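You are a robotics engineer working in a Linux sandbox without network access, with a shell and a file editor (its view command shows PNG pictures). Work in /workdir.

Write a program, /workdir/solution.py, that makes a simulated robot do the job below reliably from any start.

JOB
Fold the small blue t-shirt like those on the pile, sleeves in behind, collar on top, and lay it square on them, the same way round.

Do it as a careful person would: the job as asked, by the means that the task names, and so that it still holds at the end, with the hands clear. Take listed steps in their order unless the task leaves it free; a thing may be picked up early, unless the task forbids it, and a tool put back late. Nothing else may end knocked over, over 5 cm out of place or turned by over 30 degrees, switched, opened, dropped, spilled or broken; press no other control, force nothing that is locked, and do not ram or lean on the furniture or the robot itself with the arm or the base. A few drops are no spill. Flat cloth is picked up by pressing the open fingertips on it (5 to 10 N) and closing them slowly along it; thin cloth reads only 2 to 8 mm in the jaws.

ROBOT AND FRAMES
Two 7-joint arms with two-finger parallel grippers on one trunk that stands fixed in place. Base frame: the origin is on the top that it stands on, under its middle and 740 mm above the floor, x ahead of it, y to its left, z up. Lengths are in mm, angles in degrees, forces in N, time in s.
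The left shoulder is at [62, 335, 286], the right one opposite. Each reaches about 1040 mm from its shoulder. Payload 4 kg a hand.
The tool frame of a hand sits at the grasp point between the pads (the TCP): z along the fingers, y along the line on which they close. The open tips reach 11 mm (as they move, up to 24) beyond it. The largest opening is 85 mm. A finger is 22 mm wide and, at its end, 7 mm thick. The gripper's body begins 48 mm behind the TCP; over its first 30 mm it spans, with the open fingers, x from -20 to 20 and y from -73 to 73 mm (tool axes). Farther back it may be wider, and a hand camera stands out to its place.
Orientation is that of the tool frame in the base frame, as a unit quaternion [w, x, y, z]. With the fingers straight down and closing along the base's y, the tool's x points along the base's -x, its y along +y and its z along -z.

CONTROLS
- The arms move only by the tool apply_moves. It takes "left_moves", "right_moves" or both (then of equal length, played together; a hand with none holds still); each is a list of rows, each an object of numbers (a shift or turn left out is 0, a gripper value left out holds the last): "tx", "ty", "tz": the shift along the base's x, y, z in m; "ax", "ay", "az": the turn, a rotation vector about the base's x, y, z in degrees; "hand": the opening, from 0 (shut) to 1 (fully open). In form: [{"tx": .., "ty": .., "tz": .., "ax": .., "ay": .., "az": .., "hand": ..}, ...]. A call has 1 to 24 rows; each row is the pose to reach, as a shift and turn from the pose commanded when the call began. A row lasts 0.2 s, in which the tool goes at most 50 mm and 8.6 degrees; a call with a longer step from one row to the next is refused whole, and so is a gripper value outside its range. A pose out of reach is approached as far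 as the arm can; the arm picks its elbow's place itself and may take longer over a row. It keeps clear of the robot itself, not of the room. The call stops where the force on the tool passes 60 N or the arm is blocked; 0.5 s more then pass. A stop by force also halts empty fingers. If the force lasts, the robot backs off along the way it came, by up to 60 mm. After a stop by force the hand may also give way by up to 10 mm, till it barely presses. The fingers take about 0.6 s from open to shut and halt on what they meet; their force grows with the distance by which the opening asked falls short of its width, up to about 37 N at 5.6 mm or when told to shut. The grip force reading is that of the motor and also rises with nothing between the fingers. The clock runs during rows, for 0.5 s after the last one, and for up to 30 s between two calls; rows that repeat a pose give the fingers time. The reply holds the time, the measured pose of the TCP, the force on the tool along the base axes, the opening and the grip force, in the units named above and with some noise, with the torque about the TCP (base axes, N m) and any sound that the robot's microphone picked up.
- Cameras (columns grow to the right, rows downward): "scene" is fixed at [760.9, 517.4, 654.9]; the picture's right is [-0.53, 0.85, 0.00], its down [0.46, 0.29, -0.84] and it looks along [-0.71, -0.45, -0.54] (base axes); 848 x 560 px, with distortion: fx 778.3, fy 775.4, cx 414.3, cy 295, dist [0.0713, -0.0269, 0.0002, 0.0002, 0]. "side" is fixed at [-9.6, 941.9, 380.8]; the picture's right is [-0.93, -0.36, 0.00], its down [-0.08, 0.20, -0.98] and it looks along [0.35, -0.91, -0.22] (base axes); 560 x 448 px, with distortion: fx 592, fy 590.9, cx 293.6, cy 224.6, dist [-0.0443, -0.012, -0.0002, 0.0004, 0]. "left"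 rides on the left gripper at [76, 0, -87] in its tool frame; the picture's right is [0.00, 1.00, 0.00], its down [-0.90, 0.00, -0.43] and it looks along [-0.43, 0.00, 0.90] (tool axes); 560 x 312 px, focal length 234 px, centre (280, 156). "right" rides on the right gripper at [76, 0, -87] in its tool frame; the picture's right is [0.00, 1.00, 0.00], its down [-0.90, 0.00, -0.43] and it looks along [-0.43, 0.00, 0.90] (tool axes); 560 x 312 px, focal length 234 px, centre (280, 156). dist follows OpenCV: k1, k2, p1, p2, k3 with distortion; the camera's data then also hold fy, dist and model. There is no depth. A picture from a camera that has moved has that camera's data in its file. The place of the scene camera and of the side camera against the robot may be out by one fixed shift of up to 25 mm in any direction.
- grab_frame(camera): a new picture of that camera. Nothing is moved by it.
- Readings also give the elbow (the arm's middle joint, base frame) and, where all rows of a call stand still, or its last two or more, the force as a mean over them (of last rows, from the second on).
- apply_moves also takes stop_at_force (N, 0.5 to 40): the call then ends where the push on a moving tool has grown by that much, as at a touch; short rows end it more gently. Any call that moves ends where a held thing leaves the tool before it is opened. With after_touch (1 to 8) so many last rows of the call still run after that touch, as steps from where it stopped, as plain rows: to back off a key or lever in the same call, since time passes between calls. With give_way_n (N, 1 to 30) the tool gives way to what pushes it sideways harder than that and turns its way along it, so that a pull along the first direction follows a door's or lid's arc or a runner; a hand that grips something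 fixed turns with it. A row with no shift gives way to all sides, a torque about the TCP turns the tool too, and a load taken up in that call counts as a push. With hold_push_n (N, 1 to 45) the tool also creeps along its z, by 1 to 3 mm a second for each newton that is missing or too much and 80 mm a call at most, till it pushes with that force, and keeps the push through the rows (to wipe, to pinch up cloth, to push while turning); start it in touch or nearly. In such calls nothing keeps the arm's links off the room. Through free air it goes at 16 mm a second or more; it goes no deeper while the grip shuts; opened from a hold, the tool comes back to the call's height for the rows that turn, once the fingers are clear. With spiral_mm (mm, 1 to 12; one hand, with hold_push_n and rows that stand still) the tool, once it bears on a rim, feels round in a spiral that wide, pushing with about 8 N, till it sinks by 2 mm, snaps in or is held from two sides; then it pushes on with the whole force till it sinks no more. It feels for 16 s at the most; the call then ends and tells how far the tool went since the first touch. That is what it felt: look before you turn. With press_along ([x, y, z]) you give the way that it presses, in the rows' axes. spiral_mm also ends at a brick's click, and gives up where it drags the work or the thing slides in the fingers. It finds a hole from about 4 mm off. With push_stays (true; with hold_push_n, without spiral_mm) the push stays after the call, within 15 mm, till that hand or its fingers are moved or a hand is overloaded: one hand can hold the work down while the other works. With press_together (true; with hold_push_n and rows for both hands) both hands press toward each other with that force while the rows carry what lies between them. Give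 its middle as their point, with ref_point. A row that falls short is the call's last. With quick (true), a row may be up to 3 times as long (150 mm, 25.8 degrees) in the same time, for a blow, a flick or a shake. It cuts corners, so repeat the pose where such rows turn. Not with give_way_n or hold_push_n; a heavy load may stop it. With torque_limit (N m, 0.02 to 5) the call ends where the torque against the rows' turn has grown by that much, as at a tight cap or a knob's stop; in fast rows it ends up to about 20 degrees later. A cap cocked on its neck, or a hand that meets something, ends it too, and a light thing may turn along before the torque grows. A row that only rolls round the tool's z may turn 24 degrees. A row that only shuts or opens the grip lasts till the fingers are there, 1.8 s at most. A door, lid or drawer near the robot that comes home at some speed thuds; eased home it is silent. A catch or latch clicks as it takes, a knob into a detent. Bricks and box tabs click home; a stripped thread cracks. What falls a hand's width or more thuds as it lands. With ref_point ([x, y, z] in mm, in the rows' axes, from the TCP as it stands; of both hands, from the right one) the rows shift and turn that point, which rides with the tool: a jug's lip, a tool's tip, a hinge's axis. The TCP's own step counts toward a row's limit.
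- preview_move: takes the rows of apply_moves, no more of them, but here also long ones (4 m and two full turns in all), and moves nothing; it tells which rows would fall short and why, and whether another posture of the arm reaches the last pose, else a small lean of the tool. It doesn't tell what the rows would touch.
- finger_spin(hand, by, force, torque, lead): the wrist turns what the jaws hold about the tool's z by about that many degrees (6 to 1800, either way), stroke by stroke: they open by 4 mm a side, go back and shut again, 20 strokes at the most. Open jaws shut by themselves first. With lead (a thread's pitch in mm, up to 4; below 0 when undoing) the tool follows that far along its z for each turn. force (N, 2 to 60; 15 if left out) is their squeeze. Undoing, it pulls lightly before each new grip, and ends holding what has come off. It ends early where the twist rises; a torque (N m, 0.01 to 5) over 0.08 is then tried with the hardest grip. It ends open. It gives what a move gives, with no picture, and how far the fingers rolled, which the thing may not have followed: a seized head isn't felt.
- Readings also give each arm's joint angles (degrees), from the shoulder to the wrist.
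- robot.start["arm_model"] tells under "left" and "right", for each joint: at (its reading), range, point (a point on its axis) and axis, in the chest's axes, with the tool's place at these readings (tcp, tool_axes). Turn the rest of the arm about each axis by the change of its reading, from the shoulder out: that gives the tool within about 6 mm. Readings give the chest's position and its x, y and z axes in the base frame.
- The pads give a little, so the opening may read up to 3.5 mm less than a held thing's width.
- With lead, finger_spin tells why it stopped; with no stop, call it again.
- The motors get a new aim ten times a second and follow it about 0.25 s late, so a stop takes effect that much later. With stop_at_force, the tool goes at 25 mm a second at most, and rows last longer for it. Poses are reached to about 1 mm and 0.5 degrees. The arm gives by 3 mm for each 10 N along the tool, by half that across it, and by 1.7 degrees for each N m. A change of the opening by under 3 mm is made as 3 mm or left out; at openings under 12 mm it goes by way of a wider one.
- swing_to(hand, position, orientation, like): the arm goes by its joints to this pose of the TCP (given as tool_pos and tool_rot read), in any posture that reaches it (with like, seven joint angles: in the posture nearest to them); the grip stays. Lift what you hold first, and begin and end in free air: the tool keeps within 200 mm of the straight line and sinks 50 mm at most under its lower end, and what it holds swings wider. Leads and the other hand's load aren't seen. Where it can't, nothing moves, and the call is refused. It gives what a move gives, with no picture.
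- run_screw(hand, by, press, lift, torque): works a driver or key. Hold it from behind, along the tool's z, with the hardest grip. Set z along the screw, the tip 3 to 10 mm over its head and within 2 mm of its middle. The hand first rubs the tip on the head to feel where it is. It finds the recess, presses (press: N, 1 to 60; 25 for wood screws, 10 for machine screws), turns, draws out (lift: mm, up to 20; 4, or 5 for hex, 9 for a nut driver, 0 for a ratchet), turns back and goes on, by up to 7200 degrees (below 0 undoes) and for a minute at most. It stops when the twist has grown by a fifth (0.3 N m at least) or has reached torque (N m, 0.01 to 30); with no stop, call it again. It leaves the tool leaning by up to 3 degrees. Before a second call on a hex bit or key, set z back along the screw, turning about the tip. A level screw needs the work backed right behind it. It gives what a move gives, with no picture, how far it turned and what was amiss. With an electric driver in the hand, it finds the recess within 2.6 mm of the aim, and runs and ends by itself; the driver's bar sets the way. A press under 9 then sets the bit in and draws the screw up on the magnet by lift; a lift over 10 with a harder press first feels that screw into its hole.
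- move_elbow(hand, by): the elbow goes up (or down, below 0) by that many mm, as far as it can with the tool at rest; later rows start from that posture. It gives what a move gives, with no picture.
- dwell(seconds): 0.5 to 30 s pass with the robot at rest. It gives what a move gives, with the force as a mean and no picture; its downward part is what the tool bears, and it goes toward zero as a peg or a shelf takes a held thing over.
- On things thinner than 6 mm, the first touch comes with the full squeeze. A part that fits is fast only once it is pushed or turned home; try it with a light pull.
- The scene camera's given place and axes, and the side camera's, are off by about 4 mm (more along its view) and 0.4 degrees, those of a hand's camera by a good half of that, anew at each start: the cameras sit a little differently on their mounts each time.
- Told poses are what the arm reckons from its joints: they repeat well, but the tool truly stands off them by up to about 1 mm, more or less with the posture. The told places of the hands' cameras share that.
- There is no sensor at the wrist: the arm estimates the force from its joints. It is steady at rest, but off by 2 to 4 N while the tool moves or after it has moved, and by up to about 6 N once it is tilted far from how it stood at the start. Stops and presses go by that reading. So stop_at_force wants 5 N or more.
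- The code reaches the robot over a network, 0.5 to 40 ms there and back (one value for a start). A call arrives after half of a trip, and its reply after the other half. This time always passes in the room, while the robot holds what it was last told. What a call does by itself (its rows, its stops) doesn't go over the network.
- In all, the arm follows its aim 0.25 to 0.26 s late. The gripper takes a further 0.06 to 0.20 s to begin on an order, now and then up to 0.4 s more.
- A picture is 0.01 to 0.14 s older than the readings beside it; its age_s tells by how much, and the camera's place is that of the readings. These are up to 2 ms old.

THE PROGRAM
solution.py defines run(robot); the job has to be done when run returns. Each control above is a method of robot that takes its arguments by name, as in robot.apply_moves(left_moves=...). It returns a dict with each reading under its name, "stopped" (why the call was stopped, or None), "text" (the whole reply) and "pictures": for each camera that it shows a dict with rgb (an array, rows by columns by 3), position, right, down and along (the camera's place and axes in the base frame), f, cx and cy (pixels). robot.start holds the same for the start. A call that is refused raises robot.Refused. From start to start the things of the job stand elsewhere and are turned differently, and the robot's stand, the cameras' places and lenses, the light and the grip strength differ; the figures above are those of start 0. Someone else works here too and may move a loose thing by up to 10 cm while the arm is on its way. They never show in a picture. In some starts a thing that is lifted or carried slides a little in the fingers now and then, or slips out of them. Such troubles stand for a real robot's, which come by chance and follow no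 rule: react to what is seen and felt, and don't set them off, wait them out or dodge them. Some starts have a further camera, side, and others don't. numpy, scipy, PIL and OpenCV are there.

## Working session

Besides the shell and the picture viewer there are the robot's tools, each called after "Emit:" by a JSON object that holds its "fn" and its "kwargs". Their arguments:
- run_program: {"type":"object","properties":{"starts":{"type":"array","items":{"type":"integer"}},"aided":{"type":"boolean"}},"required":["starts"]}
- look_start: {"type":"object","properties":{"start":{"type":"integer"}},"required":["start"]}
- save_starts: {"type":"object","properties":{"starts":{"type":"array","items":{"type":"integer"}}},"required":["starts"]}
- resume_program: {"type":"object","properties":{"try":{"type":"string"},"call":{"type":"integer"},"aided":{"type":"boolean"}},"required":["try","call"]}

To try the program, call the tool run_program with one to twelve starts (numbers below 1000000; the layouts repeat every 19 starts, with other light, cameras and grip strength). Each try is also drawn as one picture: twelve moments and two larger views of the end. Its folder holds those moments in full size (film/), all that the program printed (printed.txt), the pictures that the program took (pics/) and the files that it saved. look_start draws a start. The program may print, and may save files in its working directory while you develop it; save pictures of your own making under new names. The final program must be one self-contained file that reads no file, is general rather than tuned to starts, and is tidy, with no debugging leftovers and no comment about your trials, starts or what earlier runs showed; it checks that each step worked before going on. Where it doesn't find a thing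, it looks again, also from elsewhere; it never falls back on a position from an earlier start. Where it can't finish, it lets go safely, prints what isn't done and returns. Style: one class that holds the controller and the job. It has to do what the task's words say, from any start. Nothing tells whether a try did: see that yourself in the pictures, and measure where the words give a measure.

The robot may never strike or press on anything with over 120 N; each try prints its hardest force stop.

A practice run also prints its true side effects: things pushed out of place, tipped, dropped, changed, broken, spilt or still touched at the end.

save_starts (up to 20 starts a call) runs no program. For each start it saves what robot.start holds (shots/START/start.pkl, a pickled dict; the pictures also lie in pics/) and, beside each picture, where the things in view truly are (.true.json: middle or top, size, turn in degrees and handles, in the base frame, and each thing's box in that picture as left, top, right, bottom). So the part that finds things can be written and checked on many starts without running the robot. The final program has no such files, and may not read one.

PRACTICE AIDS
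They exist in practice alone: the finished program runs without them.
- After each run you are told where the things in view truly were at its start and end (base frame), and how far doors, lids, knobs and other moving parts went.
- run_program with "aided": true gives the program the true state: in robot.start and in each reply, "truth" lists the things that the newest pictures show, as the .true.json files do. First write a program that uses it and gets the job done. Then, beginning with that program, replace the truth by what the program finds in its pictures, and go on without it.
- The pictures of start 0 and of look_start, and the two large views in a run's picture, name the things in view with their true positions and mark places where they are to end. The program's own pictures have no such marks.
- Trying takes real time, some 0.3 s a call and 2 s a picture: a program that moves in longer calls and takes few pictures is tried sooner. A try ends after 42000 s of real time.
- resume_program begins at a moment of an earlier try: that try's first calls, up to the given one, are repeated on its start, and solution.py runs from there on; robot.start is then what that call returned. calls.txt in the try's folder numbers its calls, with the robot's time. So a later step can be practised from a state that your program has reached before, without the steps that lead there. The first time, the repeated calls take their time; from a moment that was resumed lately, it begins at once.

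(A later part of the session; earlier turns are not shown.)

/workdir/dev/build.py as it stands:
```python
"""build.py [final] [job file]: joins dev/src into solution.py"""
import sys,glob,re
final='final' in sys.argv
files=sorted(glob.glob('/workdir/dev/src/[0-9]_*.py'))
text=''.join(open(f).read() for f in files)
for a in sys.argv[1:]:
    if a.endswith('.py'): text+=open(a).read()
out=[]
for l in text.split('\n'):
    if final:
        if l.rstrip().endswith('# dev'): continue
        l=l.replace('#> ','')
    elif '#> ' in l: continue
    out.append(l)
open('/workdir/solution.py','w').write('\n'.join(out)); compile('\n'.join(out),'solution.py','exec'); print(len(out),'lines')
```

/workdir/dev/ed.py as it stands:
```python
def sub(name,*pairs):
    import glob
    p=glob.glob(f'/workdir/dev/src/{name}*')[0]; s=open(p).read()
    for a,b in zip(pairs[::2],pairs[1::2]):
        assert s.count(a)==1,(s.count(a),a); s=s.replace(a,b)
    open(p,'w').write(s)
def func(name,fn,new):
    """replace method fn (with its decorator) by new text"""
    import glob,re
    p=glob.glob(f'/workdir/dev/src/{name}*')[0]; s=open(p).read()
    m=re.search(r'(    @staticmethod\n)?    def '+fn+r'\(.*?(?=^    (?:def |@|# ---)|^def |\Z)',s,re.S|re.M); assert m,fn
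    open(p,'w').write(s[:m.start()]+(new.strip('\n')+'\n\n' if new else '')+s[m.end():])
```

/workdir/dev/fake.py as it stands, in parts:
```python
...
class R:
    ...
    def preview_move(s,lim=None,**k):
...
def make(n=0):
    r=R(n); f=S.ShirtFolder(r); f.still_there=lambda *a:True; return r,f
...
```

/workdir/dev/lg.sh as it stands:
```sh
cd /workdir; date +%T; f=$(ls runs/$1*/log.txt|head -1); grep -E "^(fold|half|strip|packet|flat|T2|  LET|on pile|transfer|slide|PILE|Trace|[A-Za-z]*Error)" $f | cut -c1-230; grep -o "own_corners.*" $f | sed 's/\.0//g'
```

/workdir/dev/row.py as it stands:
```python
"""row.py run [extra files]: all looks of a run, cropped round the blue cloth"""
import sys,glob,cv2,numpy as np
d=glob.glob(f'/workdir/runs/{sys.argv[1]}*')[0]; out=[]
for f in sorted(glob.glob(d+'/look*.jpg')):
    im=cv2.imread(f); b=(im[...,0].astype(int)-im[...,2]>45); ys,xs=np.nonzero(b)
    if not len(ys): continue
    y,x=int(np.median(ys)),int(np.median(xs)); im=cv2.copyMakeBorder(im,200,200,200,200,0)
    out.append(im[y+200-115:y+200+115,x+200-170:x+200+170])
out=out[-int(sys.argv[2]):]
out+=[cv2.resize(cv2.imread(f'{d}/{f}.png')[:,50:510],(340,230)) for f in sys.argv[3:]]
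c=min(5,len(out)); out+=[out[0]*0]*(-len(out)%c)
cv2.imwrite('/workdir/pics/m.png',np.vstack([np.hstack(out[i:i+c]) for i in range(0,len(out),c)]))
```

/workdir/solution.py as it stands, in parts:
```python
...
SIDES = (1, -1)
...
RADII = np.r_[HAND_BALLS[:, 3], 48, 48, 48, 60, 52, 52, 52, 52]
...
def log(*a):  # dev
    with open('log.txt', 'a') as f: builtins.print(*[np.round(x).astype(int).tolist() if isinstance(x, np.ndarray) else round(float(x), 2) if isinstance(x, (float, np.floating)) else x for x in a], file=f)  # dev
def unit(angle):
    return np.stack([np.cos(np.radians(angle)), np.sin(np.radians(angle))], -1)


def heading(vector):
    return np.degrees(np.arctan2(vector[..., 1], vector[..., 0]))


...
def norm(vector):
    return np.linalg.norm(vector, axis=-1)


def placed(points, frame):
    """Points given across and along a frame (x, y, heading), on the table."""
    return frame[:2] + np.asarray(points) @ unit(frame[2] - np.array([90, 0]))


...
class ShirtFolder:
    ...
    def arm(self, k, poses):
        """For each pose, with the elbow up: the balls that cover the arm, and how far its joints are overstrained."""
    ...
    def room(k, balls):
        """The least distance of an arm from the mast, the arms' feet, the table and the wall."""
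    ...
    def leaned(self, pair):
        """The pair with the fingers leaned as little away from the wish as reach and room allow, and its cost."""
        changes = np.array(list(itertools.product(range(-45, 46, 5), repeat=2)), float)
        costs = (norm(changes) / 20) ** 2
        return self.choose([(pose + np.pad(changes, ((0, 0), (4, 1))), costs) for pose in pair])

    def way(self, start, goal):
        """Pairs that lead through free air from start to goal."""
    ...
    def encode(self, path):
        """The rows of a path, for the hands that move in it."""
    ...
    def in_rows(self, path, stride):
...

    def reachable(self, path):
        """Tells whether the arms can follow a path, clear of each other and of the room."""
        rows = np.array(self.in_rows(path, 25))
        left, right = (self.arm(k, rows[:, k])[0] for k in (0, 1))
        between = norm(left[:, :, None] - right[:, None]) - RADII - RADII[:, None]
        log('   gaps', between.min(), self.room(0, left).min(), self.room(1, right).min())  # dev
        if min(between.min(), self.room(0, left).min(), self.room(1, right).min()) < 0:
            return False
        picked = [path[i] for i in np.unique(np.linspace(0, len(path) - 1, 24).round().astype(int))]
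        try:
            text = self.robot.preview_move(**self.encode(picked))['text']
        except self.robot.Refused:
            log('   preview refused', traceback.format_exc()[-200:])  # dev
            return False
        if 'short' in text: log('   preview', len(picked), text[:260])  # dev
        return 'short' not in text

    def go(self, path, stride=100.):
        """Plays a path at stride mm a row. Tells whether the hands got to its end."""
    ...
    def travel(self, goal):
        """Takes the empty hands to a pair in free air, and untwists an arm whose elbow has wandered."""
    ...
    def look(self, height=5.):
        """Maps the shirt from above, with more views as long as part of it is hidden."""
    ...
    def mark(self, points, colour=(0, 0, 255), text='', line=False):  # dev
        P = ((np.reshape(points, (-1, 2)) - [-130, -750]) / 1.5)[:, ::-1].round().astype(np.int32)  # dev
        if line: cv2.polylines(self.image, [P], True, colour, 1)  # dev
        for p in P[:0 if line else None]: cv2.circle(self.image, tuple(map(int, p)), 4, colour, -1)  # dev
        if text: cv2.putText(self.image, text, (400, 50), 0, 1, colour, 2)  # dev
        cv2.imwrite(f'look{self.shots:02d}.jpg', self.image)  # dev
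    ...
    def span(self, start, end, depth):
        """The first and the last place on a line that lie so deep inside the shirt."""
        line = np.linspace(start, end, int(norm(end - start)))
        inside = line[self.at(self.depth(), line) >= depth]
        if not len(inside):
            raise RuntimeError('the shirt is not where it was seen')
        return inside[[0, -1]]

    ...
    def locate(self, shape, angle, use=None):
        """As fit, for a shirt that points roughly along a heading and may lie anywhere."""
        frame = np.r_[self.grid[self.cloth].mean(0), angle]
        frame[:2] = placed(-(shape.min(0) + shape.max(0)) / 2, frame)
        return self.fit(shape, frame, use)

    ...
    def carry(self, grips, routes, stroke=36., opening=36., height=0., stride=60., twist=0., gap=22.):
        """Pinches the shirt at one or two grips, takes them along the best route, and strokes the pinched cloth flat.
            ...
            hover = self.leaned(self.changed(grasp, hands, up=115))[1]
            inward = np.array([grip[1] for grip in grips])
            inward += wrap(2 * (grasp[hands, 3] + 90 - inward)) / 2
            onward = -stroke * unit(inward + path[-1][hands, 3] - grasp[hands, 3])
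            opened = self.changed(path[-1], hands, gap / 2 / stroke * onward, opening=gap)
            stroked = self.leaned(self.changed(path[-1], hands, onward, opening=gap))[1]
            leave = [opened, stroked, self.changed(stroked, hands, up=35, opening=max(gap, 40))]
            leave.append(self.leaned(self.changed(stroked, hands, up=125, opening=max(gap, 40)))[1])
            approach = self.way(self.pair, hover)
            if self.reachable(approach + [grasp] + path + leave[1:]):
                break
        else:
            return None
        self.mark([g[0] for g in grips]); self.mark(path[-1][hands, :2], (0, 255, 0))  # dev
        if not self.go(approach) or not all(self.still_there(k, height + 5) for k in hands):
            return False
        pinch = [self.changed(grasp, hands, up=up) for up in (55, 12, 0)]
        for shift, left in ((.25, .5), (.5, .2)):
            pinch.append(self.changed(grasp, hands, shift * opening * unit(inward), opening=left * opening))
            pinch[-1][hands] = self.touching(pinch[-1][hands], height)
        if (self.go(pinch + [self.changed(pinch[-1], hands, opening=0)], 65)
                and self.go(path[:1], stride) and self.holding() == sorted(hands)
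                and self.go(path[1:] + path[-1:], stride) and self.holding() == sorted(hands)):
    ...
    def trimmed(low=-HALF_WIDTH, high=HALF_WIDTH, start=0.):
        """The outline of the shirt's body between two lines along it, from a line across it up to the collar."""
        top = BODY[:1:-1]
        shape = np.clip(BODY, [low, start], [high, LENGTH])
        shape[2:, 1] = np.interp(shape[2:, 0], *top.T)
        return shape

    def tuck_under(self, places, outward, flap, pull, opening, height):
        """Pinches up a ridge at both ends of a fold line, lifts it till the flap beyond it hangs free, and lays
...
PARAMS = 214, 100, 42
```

View /workdir/pics/m.png

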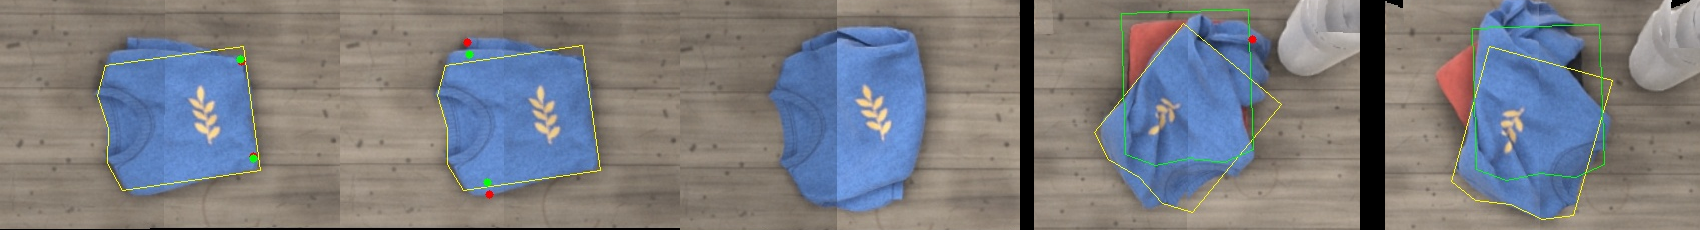

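View /workdir/start0/pics/000_scene.png

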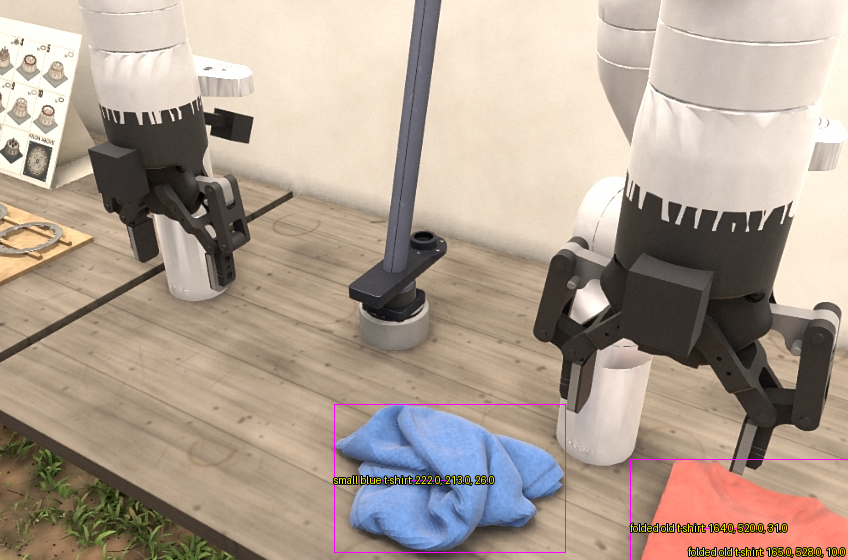

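```bash
cd /workdir/dev; python3 - <<'E'
from ed import *
sub('4',"""            approach = self.way(self.pair, hover)
            if self.reachable(approach + [grasp] + path + leave[1:]):
                break
""","""            if self.clear(self.way(self.pair, hover) + [grasp] + path + leave):
                self.travel(hover)
                if self.reachable([grasp] + path + leave[1:]):
                    break
""","if not self.go(approach) or not all(","if not all(")
func('2','reachable','''
    def clear(self, path):
        """Tells whether the arms keep clear of each other and of the room along a path."""
        rows = np.array(self.in_rows(path, 25))
        left, right = (self.arm(k, rows[:, k])[0] for k in (0, 1))
        between = norm(left[:, :, None] - right[:, None]) - RADII - RADII[:, None]
        log('   gaps', between.min(), self.room(0, left).min(), self.room(1, right).min())  # dev
        return min(between.min(), self.room(0, left).min(), self.room(1, right).min()) > 0

    def reachable(self, path):
        """Tells whether the arms' joints can follow a path."""
        picked = [path[i] for i in np.unique(np.linspace(0, len(path) - 1, 24).round().astype(int))]
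        try:
            text = self.robot.preview_move(**self.encode(picked))['text']
        except self.robot.Refused:
            log('   preview refused', traceback.format_exc()[-200:])  # dev
            return False
        if 'short' in text: log('   preview', len(picked), text[:260])  # dev
        return 'short' not in text
''')
E
sed -i 's/keys = \[(20, 14), (-30, .72 \* H).*/keys = [(20, 14), (20, .6 * H), (-10, H), (-90, H), (-170, .6 * H), (-230, 45), (-260, 14)]/' job_roll.py
python3 build.py job_roll.py; echo "PARAMS = 214, 150, 42" >> ../solution.py
```

```text
893 lines
```

Emit:
{"fn": "resume_program", "kwargs": {"try": "014_start14", "call": 117, "aided": true}}

```text
start 14: the program ran to its end; ended at 308 s after 61 calls; force stops 0; side effects: none; picture: runs/019_start14/film.png
truly, at the start (base frame, mm): small blue t-shirt middle [144.0, -153.0, 26.0], its own corners (two of the hem, then the upper outer ends) [[159.0, -165.0, 1.0], [142.0, -100.0, 1.0], [130.0, -60.0, 5.0], [188.0, -242.0, 1.0]], the middle of its top edge [174.0, -42.0, 1.0], 24% lying open; folded old t-shirt middle [136.0, -520.0, 31.0], turned -89.0 degrees; folded old t-shirt middle [135.0, -528.0, 10.0], turned -91.0 degrees
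truly, at the end (base frame, mm): small blue t-shirt middle [266.0, 187.0, 13.0], its own corners (two of the hem, then the upper outer ends) [[292.0, 104.0, 2.0], [191.0, 121.0, 5.0], [130.0, 204.0, 1.0], [395.0, 226.0, 3.0]], the middle of its top edge [281.0, 54.0, 2.0], 36% lying open
```

```bash
cd /workdir/dev; sh lg.sh 019 | tail -8; python3 row.py 019 3 f2_left f2_right || python3 row.py 019 3
```

```text
fold 3 True
packet [236, 518, -84] [-4, -1, -1, 2, 4, 6, 5, 7, 8, 8, 6, 2, 0, 0, 7, 9, 12, 13, 13, 9, 9, 4, 2, 2, 2, 0, 1, 0, -2, -2, -2, -1, 2, 0, 2, 6, 6, 6, 5, 4, 3, 1, 1, 1, 0, 1, 1, -1]
T2 True
packet [251, 479, -85] [1, 4, 8, 9, 13, 15, 18, 19, 19, 20, 20, 19, 12, 16, 25, 37, 47, 46, 43, 39, 32, 24, 18, 12, 7, 7, 8, 1, -1, 0, -1, 0, 1, -2, -1, -2, 0, 3, 9, 14, 18, 23, 27, 27, 13, 1, 1, 1]
own_corners': [[278, 180, 2], [228, 174, 2], [273, -156, 14], [274, -142, 1]], 'lies_open': 0.5, 'neck': [294, -241, 2]}"]
own_corners': [[299, 68, 1], [215, 76, 7], [270, -111, 14], [269, -97, 1]], 'lies_open': 0.41, 'neck': [294, -195, 2]}"]
own_corners': [[294, 126, 3], [193, 145, 11], [255, 156, 10], [263, 169, 5]], 'lies_open': 0.3, 'neck': [276, 96, 2]}"]
own_corners': [[292, 104, 2], [191, 121, 5], [130, 204, 1], [395, 226, 3]], 'lies_open': 0.36, 'neck': [281, 54, 2]}"]
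```

View /workdir/pics/m.png

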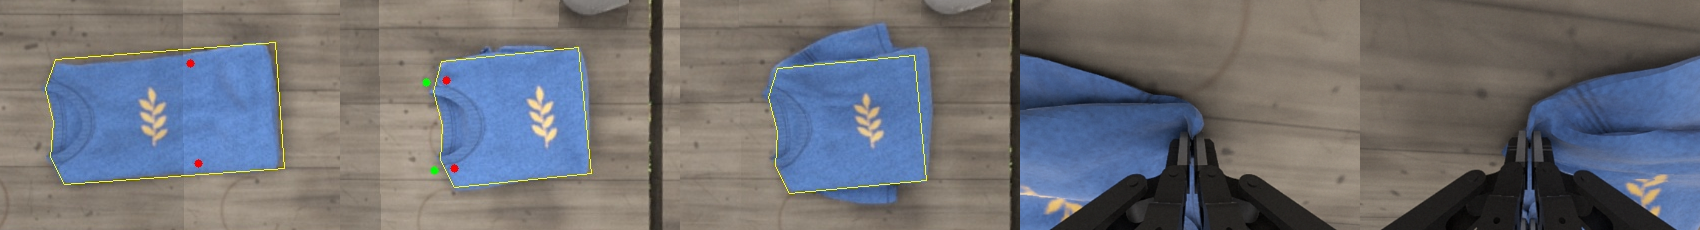

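```bash
cd /workdir/dev; cat > job_roll.py <<'E'
def run(robot):
    f = ShirtFolder(robot); width = 189
    V0, V, STRIDE, keys = PARAMS
    def see(start, angle, height):
        f.look(height)
        shape = f.trimmed(-width / 2, width / 2, start)
        frame, points, misfit = f.locate(shape, angle, lambda u, v: v > start + 1)
        f.mark(placed(shape, frame), (0, 255, 255), line=True); log('packet', frame, misfit[::2])
        return frame
    try:
        if V0:
            frame = see(0, -85, 8)
            log('fold 3a', f.tuck_under(f.span(*placed([[-width, V0], [width, V0]], frame), 14), frame[2] + 180, V0 + 2, 10, 36, 1))
        frame = see(125, -85, 8)
        places = f.span(*placed([[-width, V], [width, V]], frame), 18)
        taut = places + np.outer(SIDES, 3 * unit(heading(places[0] - places[1])))
        route = [np.c_[taut + s * unit(frame[2]), [z, z]] for s, z in keys]
        log('fold 3', f.carry([(p, frame[2], (-8, 8)) for p in places], [(0, route)], 36, 40, 1, STRIDE))
        frame = see(V - 4, frame[2], 14)
    except Exception: log(traceback.format_exc()); print(traceback.format_exc()[-300:])
E
python3 build.py job_roll.py; echo "PARAMS = 132, 212, 45, [(20,14),(60,110),(100,200),(100,260),(100,260),(100,260),(150,260),(150,260),(150,260),(150,235),(135,205),(135,160),(55,90),(-5,40),(-35,14)]" >> ../solution.py
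```

```text
888 lines
```

Emit:
{"fn": "resume_program", "kwargs": {"try": "014_start14", "call": 117, "aided": true}}

```text
start 14: the program ran to its end; ended at 279 s after 33 calls; force stops 0; side effects: none; picture: runs/020_start14/film.png
truly, at the start (base frame, mm): small blue t-shirt middle [144.0, -153.0, 26.0], its own corners (two of the hem, then the upper outer ends) [[159.0, -165.0, 1.0], [142.0, -100.0, 1.0], [130.0, -60.0, 5.0], [188.0, -242.0, 1.0]], the middle of its top edge [174.0, -42.0, 1.0], 24% lying open; folded old t-shirt middle [136.0, -520.0, 31.0], turned -89.0 degrees; folded old t-shirt middle [135.0, -528.0, 10.0], turned -91.0 degrees
truly, at the end (base frame, mm): small blue t-shirt middle [273.0, 11.0, 17.0], its own corners (two of the hem, then the upper outer ends) [[314.0, 49.0, 29.0], [200.0, 73.0, 24.0], [275.0, -48.0, 2.0], [260.0, -25.0, 1.0]], the middle of its top edge [267.0, -120.0, 2.0], 29% lying open
```

```bash
cd /workdir/dev; sh lg.sh 020 | tail -5; grep -o " w [0-9.]* " ../runs/020_start14/log.txt | tr -d '\n'; python3 row.py 020 3
```

```text
fold 3 True
packet [282, 306, -92] [-6, 2, 5, 4, 4, 2, -1, -5, -8, -9, -11, -14, -2, 2, 10, 7, 2, 1, 1, 3, 4, 4, 5, 0, -4, -1, 0, 2, 0, -1, 0, -1, 1, 0, -1, 0, 10, 12, 12, 13, 11, 8, 8, 5, 5, 4, 3, 2, -7]
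own_corners': [[278, 180, 2], [228, 174, 2], [273, -156, 14], [274, -142, 1]], 'lies_open': 0.5, 'neck': [294, -241, 2]}"]
own_corners': [[314, -10, 6], [206, 6, 11], [266, -111, 13], [266, -97, 1]], 'lies_open': 0.38, 'neck': [288, -196, 2]}"]
own_corners': [[314, 49, 29], [200, 73, 24], [275, -48, 2], [260, -25, 1]], 'lies_open': 0.29, 'neck': [267, -120, 2]}"]
 w 84.8  w 85.2  w 36.0  w 36.4  w 36.0  w 36.4  w 36.0  w 36.4  w 5.2  w 6.0  w 5.2  w 4.8  w 5.2  w 5.2  w 40.4  w 40.0  w 85.2  w 85.2  w 85.2  w 85.2  w 85.2  w 85.2  w 40.4  w 40.4  w 40.4  w 40.4  w 40.4  w 40.4  w 6.8  w 7.2  w 6.0  w 6.8  w 4.8  w 6.8  w 40.0  w 40.0  w 85.2  w 84.8  w 85.2  w 84.8  w 85.2  w 84.8 
```

View /workdir/pics/m.png

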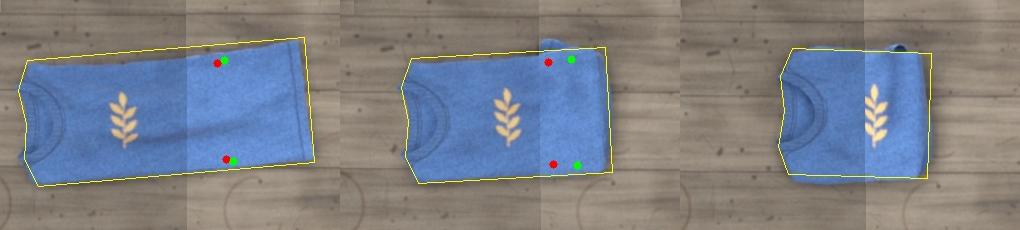

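```bash
cd /workdir; for r in 014 016 017 018 019 020; do echo $r $(grep -o "top_z': [0-9.]*" runs/${r}_start14/log.txt | cut -d' ' -f2); done; grep truth runs/020_start14/log.txt | tail -1; ls runs/020_start14/film runs/020_start14/pics | head -40 | tr '\n' ' '; python3 -c "
import cv2
im=cv2.imread('runs/020_start14/film.png'); print(im.shape); h=im.shape[0]; cv2.imwrite('pics/m.png',im[int(h*.58):])"
```

```text
014 31.0 27.0 33.0 41.0 41.0
016 31.0 31.0 39.0 36.0 36.0 36.0 63.0
017 33.0 39.0 44.0
018 33.0 30.0 42.0 42.0
019 33.0 38.0 35.0 44.0
020 33.0 30.0 44.0
   truth ["{'name': 'small blue t-shirt', 'centre': [273.0, 11.0, 17.0], 'corners': [[374.0, -105.0, 6.0], [358.0, 92.0, 8.0], [185.0, 88.0, 24.0], [180.0, -109.0, 15.0]], 'top_z': 44.0, 'own_corners': [[314.0, 49.0, 29.0], [200.0, 73.0, 24.0], [275.0, -48.0, 2.0], [260.0, -25.0, 1.0]], 'lies_open': 0.29, 'neck': [267.0, -120.0, 2.0]}"]
runs/020_start14/film: 00_211s.png 01_211s.png 02_228s.png 03_228s.png 04_245s.png 05_245s.png 06_258s.png 07_258s.png 08_277s.png 09_277s.png 10_279s.png 11_279s.png  runs/020_start14/pics: 147_right.json 147_right.png 149_left.json 149_left.png 150_right.json 150_right.png 155_left.json 155_left.png 156_right.json 156_right.png 166_left.json 166_left.png 167_right.json 167_right.png 172_left.json 172_left.png 173_right.json 173_right.png 183_left.json 183_left.png 184_right.json 184_right.png (1000, 1280, 3)
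```

View /workdir/pics/m.png

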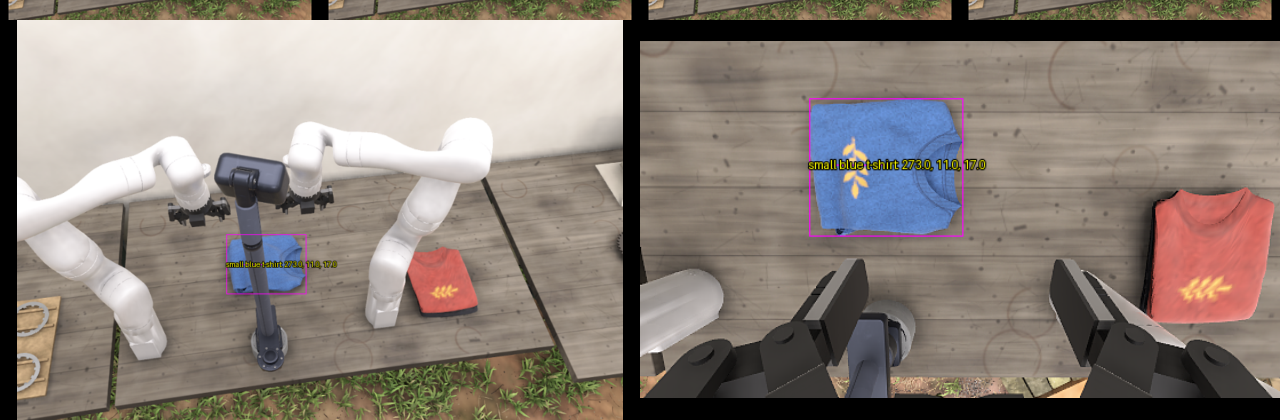

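```bash
cd /workdir/dev; cat t3.py | head -8; cat > t4.py <<'E'
from fake import *
import sys; sys.path.insert(0,'/workdir')
import solution as S, numpy as np
f=make(0) if 'make' in dir() else None
f=f[0] if isinstance(f,tuple) else f
for z in (285,180,56):
  for tilt in (0,20,35):
    out=[]
    for x in (10,30,50,70,90,110):
        m=np.array([x,520.]); d=68*S.unit(90+tilt)
        best=(1e9,)
        for l0 in ((0,0),(-15,15)):
            pair=np.array([[*(m+d),z,90+tilt,0,0,0],[*(m-d),z,90+tilt,*l0,0]])
            c,p=f.leaned(pair)
            if c<best[0]: best=(c,p)
        c,p=best; out.append(f"{x}:{c:.0f} {p[0,4:6].astype(int)}{p[1,4:6].astype(int)}")
    print(z,tilt,' | '.join(out))
E
python3 t4.py
```

```text
from fake import *
import cv2
r,f=make(0); f.report=lambda n:0; f.mark=lambda *a,**k:0
f.width,f.length,f.pile_height=189,229,42
def fake_cloth(shape,frame):
    m=np.zeros(S.MAP_SHAPE,np.uint8); cv2.fillPoly(m,[((S.placed(shape,frame)-S.MAP_ORIGIN)/2).round().astype(np.int32)[:,::-1]],1); f.cloth=m>0
def carry(grips,routes,stroke,opening,height,stride,twist=0):
    p=f.plans(grips,routes[:1],opening,height,twist); return [round(q[0]) for q in p[:3]]Traceback (most recent call last):
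  File "/workdir/dev/t4.py", line 14, in <module>
    c,p=f.leaned(pair)
        ^^^^^^^^
AttributeError: 'R' object has no attribute 'leaned'
```

```bash
cd /workdir/dev; sed -i 's/f=f\[0\]/f=f[1]/' t4.py; python3 t4.py
```

```text
285 0 10:4 [ 0 10][15 30] | 30:6 [ 5 15][25 30] | 50:12 [10 15][30 30] | 70:4 [0 0][-45  30] | 90:1 [0 5][-30  30] | 110:1 [0 5][-20  30]
285 20 10:7 [-5 20][25 30] | 30:9 [-5  5][-45  30] | 50:4 [0 0][-40  30] | 70:2 [0 0][-30  30] | 90:1 [0 0][-20  30] | 110:1 [0 0][-15  30]
285 35 10:8 [-15  15][-30  30] | 30:5 [0 0][-40  30] | 50:2 [0 0][-30  30] | 70:1 [0 0][-20  30] | 90:1 [0 0][-15  30] | 110:1 [0 0][-15  30]
180 0 10:82 [0 0][20 25] | 30:60 [0 0][-60  25] | 50:9 [0 0][-55  25] | 70:5 [0 0][-50  25] | 90:3 [0 0][-45  25] | 110:1 [0 0][-35  25]
180 20 10:42 [0 0][-60  25] | 30:10 [0 0][-60  30] | 50:6 [0 0][-60  30] | 70:3 [0 0][-40  25] | 90:1 [0 0][-35  25] | 110:0 [0 0][-20  25]
180 35 10:8 [0 0][-60  30] | 30:5 [0 0][-55  30] | 50:3 [0 0][-45  30] | 70:1 [0 0][-30  25] | 90:0 [0 0][-20  25] | 110:0 [0 0][-15  25]
56 0 10:19 [0 0][15 20] | 30:8 [0 0][20 20] | 50:5 [0 0][-55  25] | 70:2 [0 0][-40  20] | 90:1 [0 0][-30  20] | 110:0 [0 0][-20  20]
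56 20 10:6 [0 0][-55  25] | 30:2 [0 0][-40  20] | 50:1 [0 0][-30  20] | 70:0 [0 0][-25  20] | 90:0 [0 0][-20  20] | 110:0 [0 0][-15  20]
56 35 10:1 [0 0][-35  20] | 30:1 [0 0][-30  20] | 50:0 [0 0][-25  20] | 70:0 [0 0][-20  20] | 90:0 [0 0][-15  20] | 110:0 [0 0][-15  20]
```

```bash
cd /workdir/dev; cat fake.py sheet.py crop.py; ls -d ../runs/007*; for d in ../runs/007*; do ls $d/look*.jpg | wc -l; done | tr '\n' ' '
```

```text
"""kinematic stand-in: real pictures are replayed, arms tracked by DLS"""
import sys,pickle,numpy as np,os
sys.path.insert(0,'/workdir'); sys.path.insert(0,'/workdir/dev')
import solution as S, kin, geo, core2
from scipy.spatial.transform import Rotation as Rot
np.set_printoptions(suppress=True,linewidth=200,precision=2)
os.makedirs('/tmp/w',exist_ok=True); os.chdir('/tmp/w')
def show(*a): print(*[np.round(x).astype(int).tolist() if isinstance(x, np.ndarray) else round(float(x), 2) if isinstance(x, (float, np.floating)) else x for x in a])
S.log=show
class R:
    class Refused(Exception): pass
    def __init__(s,n=0):
        s.start=pickle.load(open(f'/workdir/shots/{n}/start.pkl','rb')); s.d=dict(s.start,text=''); s.b=core2.Core(s)
    def set(s,d,h,p,Q,q,i):
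        q,e=kin.track(s.b,h,q,p,Q.as_matrix()); x,y,z,w=Q.as_quat()
        if e>2: d['text']+=f' XXX {h} short row {i} {p.round()} {e:.0f} {q.round()}'
        d.update({h+'_tool_pos':p.round(1),h+'_tool_rot':[w,x,y,z],h+'_joint angles':q,h+'_elbow':s.b.chain(h,q)[0][3]})
    def swing_to(s,hand,position,orientation,like):
        s.set(s.d,hand,np.array(position),Rot.from_quat(np.roll(orientation,-1)),like,0); return dict(s.d)
    def preview_move(s,lim=None,**k):
        d=dict(s.d,text='')
        for h in S.HANDS:
            pp=p0=np.array(d[h+'_tool_pos']); Qp=Q0=Rot.from_quat(np.roll(d[h+'_tool_rot'],-1))
            for i,r in enumerate(k.get(h+'_moves',[])):
                p=p0+1000*np.array([r['tx'],r['ty'],r['tz']]); Q=Rot.from_rotvec([r['ax'],r['ay'],r['az']],degrees=True)*Q0
                if lim: assert np.linalg.norm(p-pp)<=50*lim and np.degrees((Q*Qp.inv()).magnitude())<=8.6*lim,'row too long'
                s.set(d,h,p,Q,d[h+'_joint angles'],i); pp,Qp=p,Q
                if 'hand' in r: d[h+'_width']=max(3,85*r['hand'])
        d['clock']+=.5+.2*max(len(v) for v in k.values() if isinstance(v,list))
        return d
    def apply_moves(s,quick=False,**k):
        s.d=s.preview_move(3 if quick else 1,**k); return dict(s.d)
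    def grab_frame(s,camera): return dict(s.d,pictures={camera:geo.load(s.file)})
def make(n=0):
    r=R(n); f=S.ShirtFolder(r); f.still_there=lambda *a:True; return r,f
def see(r,f,files,h=5.):
    ps=[]; keep=f.pair.copy(); f.pair[:,6]=85
    for x in files: r.file=x; ps.append(f.picture(0))
    f.pair=keep; ok=f.map_cloth(ps,h); f.snap(h); return ok
def looks(d):
    """picture files of each look of a run folder"""
    import glob,json
    out=[]
    for f in sorted(glob.glob(d+'/pics/*t.png')):
        if '/000_' in f: continue
        p=json.load(open(f[:-3]+'json'))['position']
        if p[2]<330: continue
        if 'left' in f and p[2]<420: out.append([])
        if out: out[-1].append(f)
    return out
def sheet(ims,w,out='/workdir/pics/m.png'):
    import cv2
    cols=1960//w; flat=[]
    for name,im in ims:
        im=im[70:385,230:770]; im=cv2.resize(im,(w,w*315//540),interpolation=cv2.INTER_AREA if w<540 else cv2.INTER_CUBIC); cv2.putText(im,name,(2,14),0,.5,(0,0,255),2); flat.append(im)
    flat+=[np.zeros_like(flat[0])]*(-len(flat)%cols)
    cv2.imwrite(out,np.vstack([np.hstack(flat[i:i+cols]) for i in range(0,len(flat),cols)]))
"""sheet.py run [starts,comma] [width] [first] [count]: one row of looks per start"""
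import sys,glob,cv2,numpy as np
from crop import crop
run=sys.argv[1]; ds=sorted(glob.glob(f'/workdir/runs/{run}_*'),key=lambda d:int(d.split('start')[-1].split('_')[0]))
if len(sys.argv)>2 and sys.argv[2]!='all': ds=[d for d in ds if d.split('start')[-1] in sys.argv[2].split(',')]
w=int(sys.argv[3]) if len(sys.argv)>3 else 240
a=int(sys.argv[4]) if len(sys.argv)>4 else 0; n=int(sys.argv[5]) if len(sys.argv)>5 else 99
cols=1960//w; rows=[]; flat=[]
for d in ds:
    ims=[]
    for f in sorted(glob.glob(d+'/**/look*.jpg',recursive=True))[a:][:n]:
        im=crop(cv2.imread(f)); im=cv2.resize(im,(w,w*315//540),interpolation=cv2.INTER_AREA if w<540 else cv2.INTER_CUBIC)
        cv2.putText(im,d.split('start')[-1]+':'+f[-6:-4],(2,14),0,.5,(0,0,255),2); ims.append(im)
    flat+=ims if n<cols else ims+[np.zeros_like(ims[0])]*(-len(ims)%cols)
flat+=[np.zeros_like(flat[0])]*(-len(flat)%cols)
cv2.imwrite('/workdir/pics/m.png',np.vstack([np.hstack(flat[i:i+cols]) for i in range(0,len(flat),cols)]))
import numpy as np
def crop(im):
    b,r=im[...,0].astype(float),im[...,2].astype(float); p=np.argwhere((b-r)/(b+r+30)>.2)
    y,x=np.median(p,0).astype(int) if len(p) else (230,500)
    x=500 if abs(x-500)<80 else np.clip(x,270,730); y=70 if abs(x-500)<229 else 20
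    return im[y:y+315,x-270:x+270]
../runs/007_start0
../runs/007_start1
../runs/007_start11
../runs/007_start14
../runs/007_start16
../runs/007_start2
../runs/007_start3
../runs/007_start5
../runs/007_start7
../runs/007_start8
8 8 8 5 8 8 8 5 8 8 
```

```bash
cd /workdir/dev; python3 sheet.py 007 all 245
```

```text
(no output)
```

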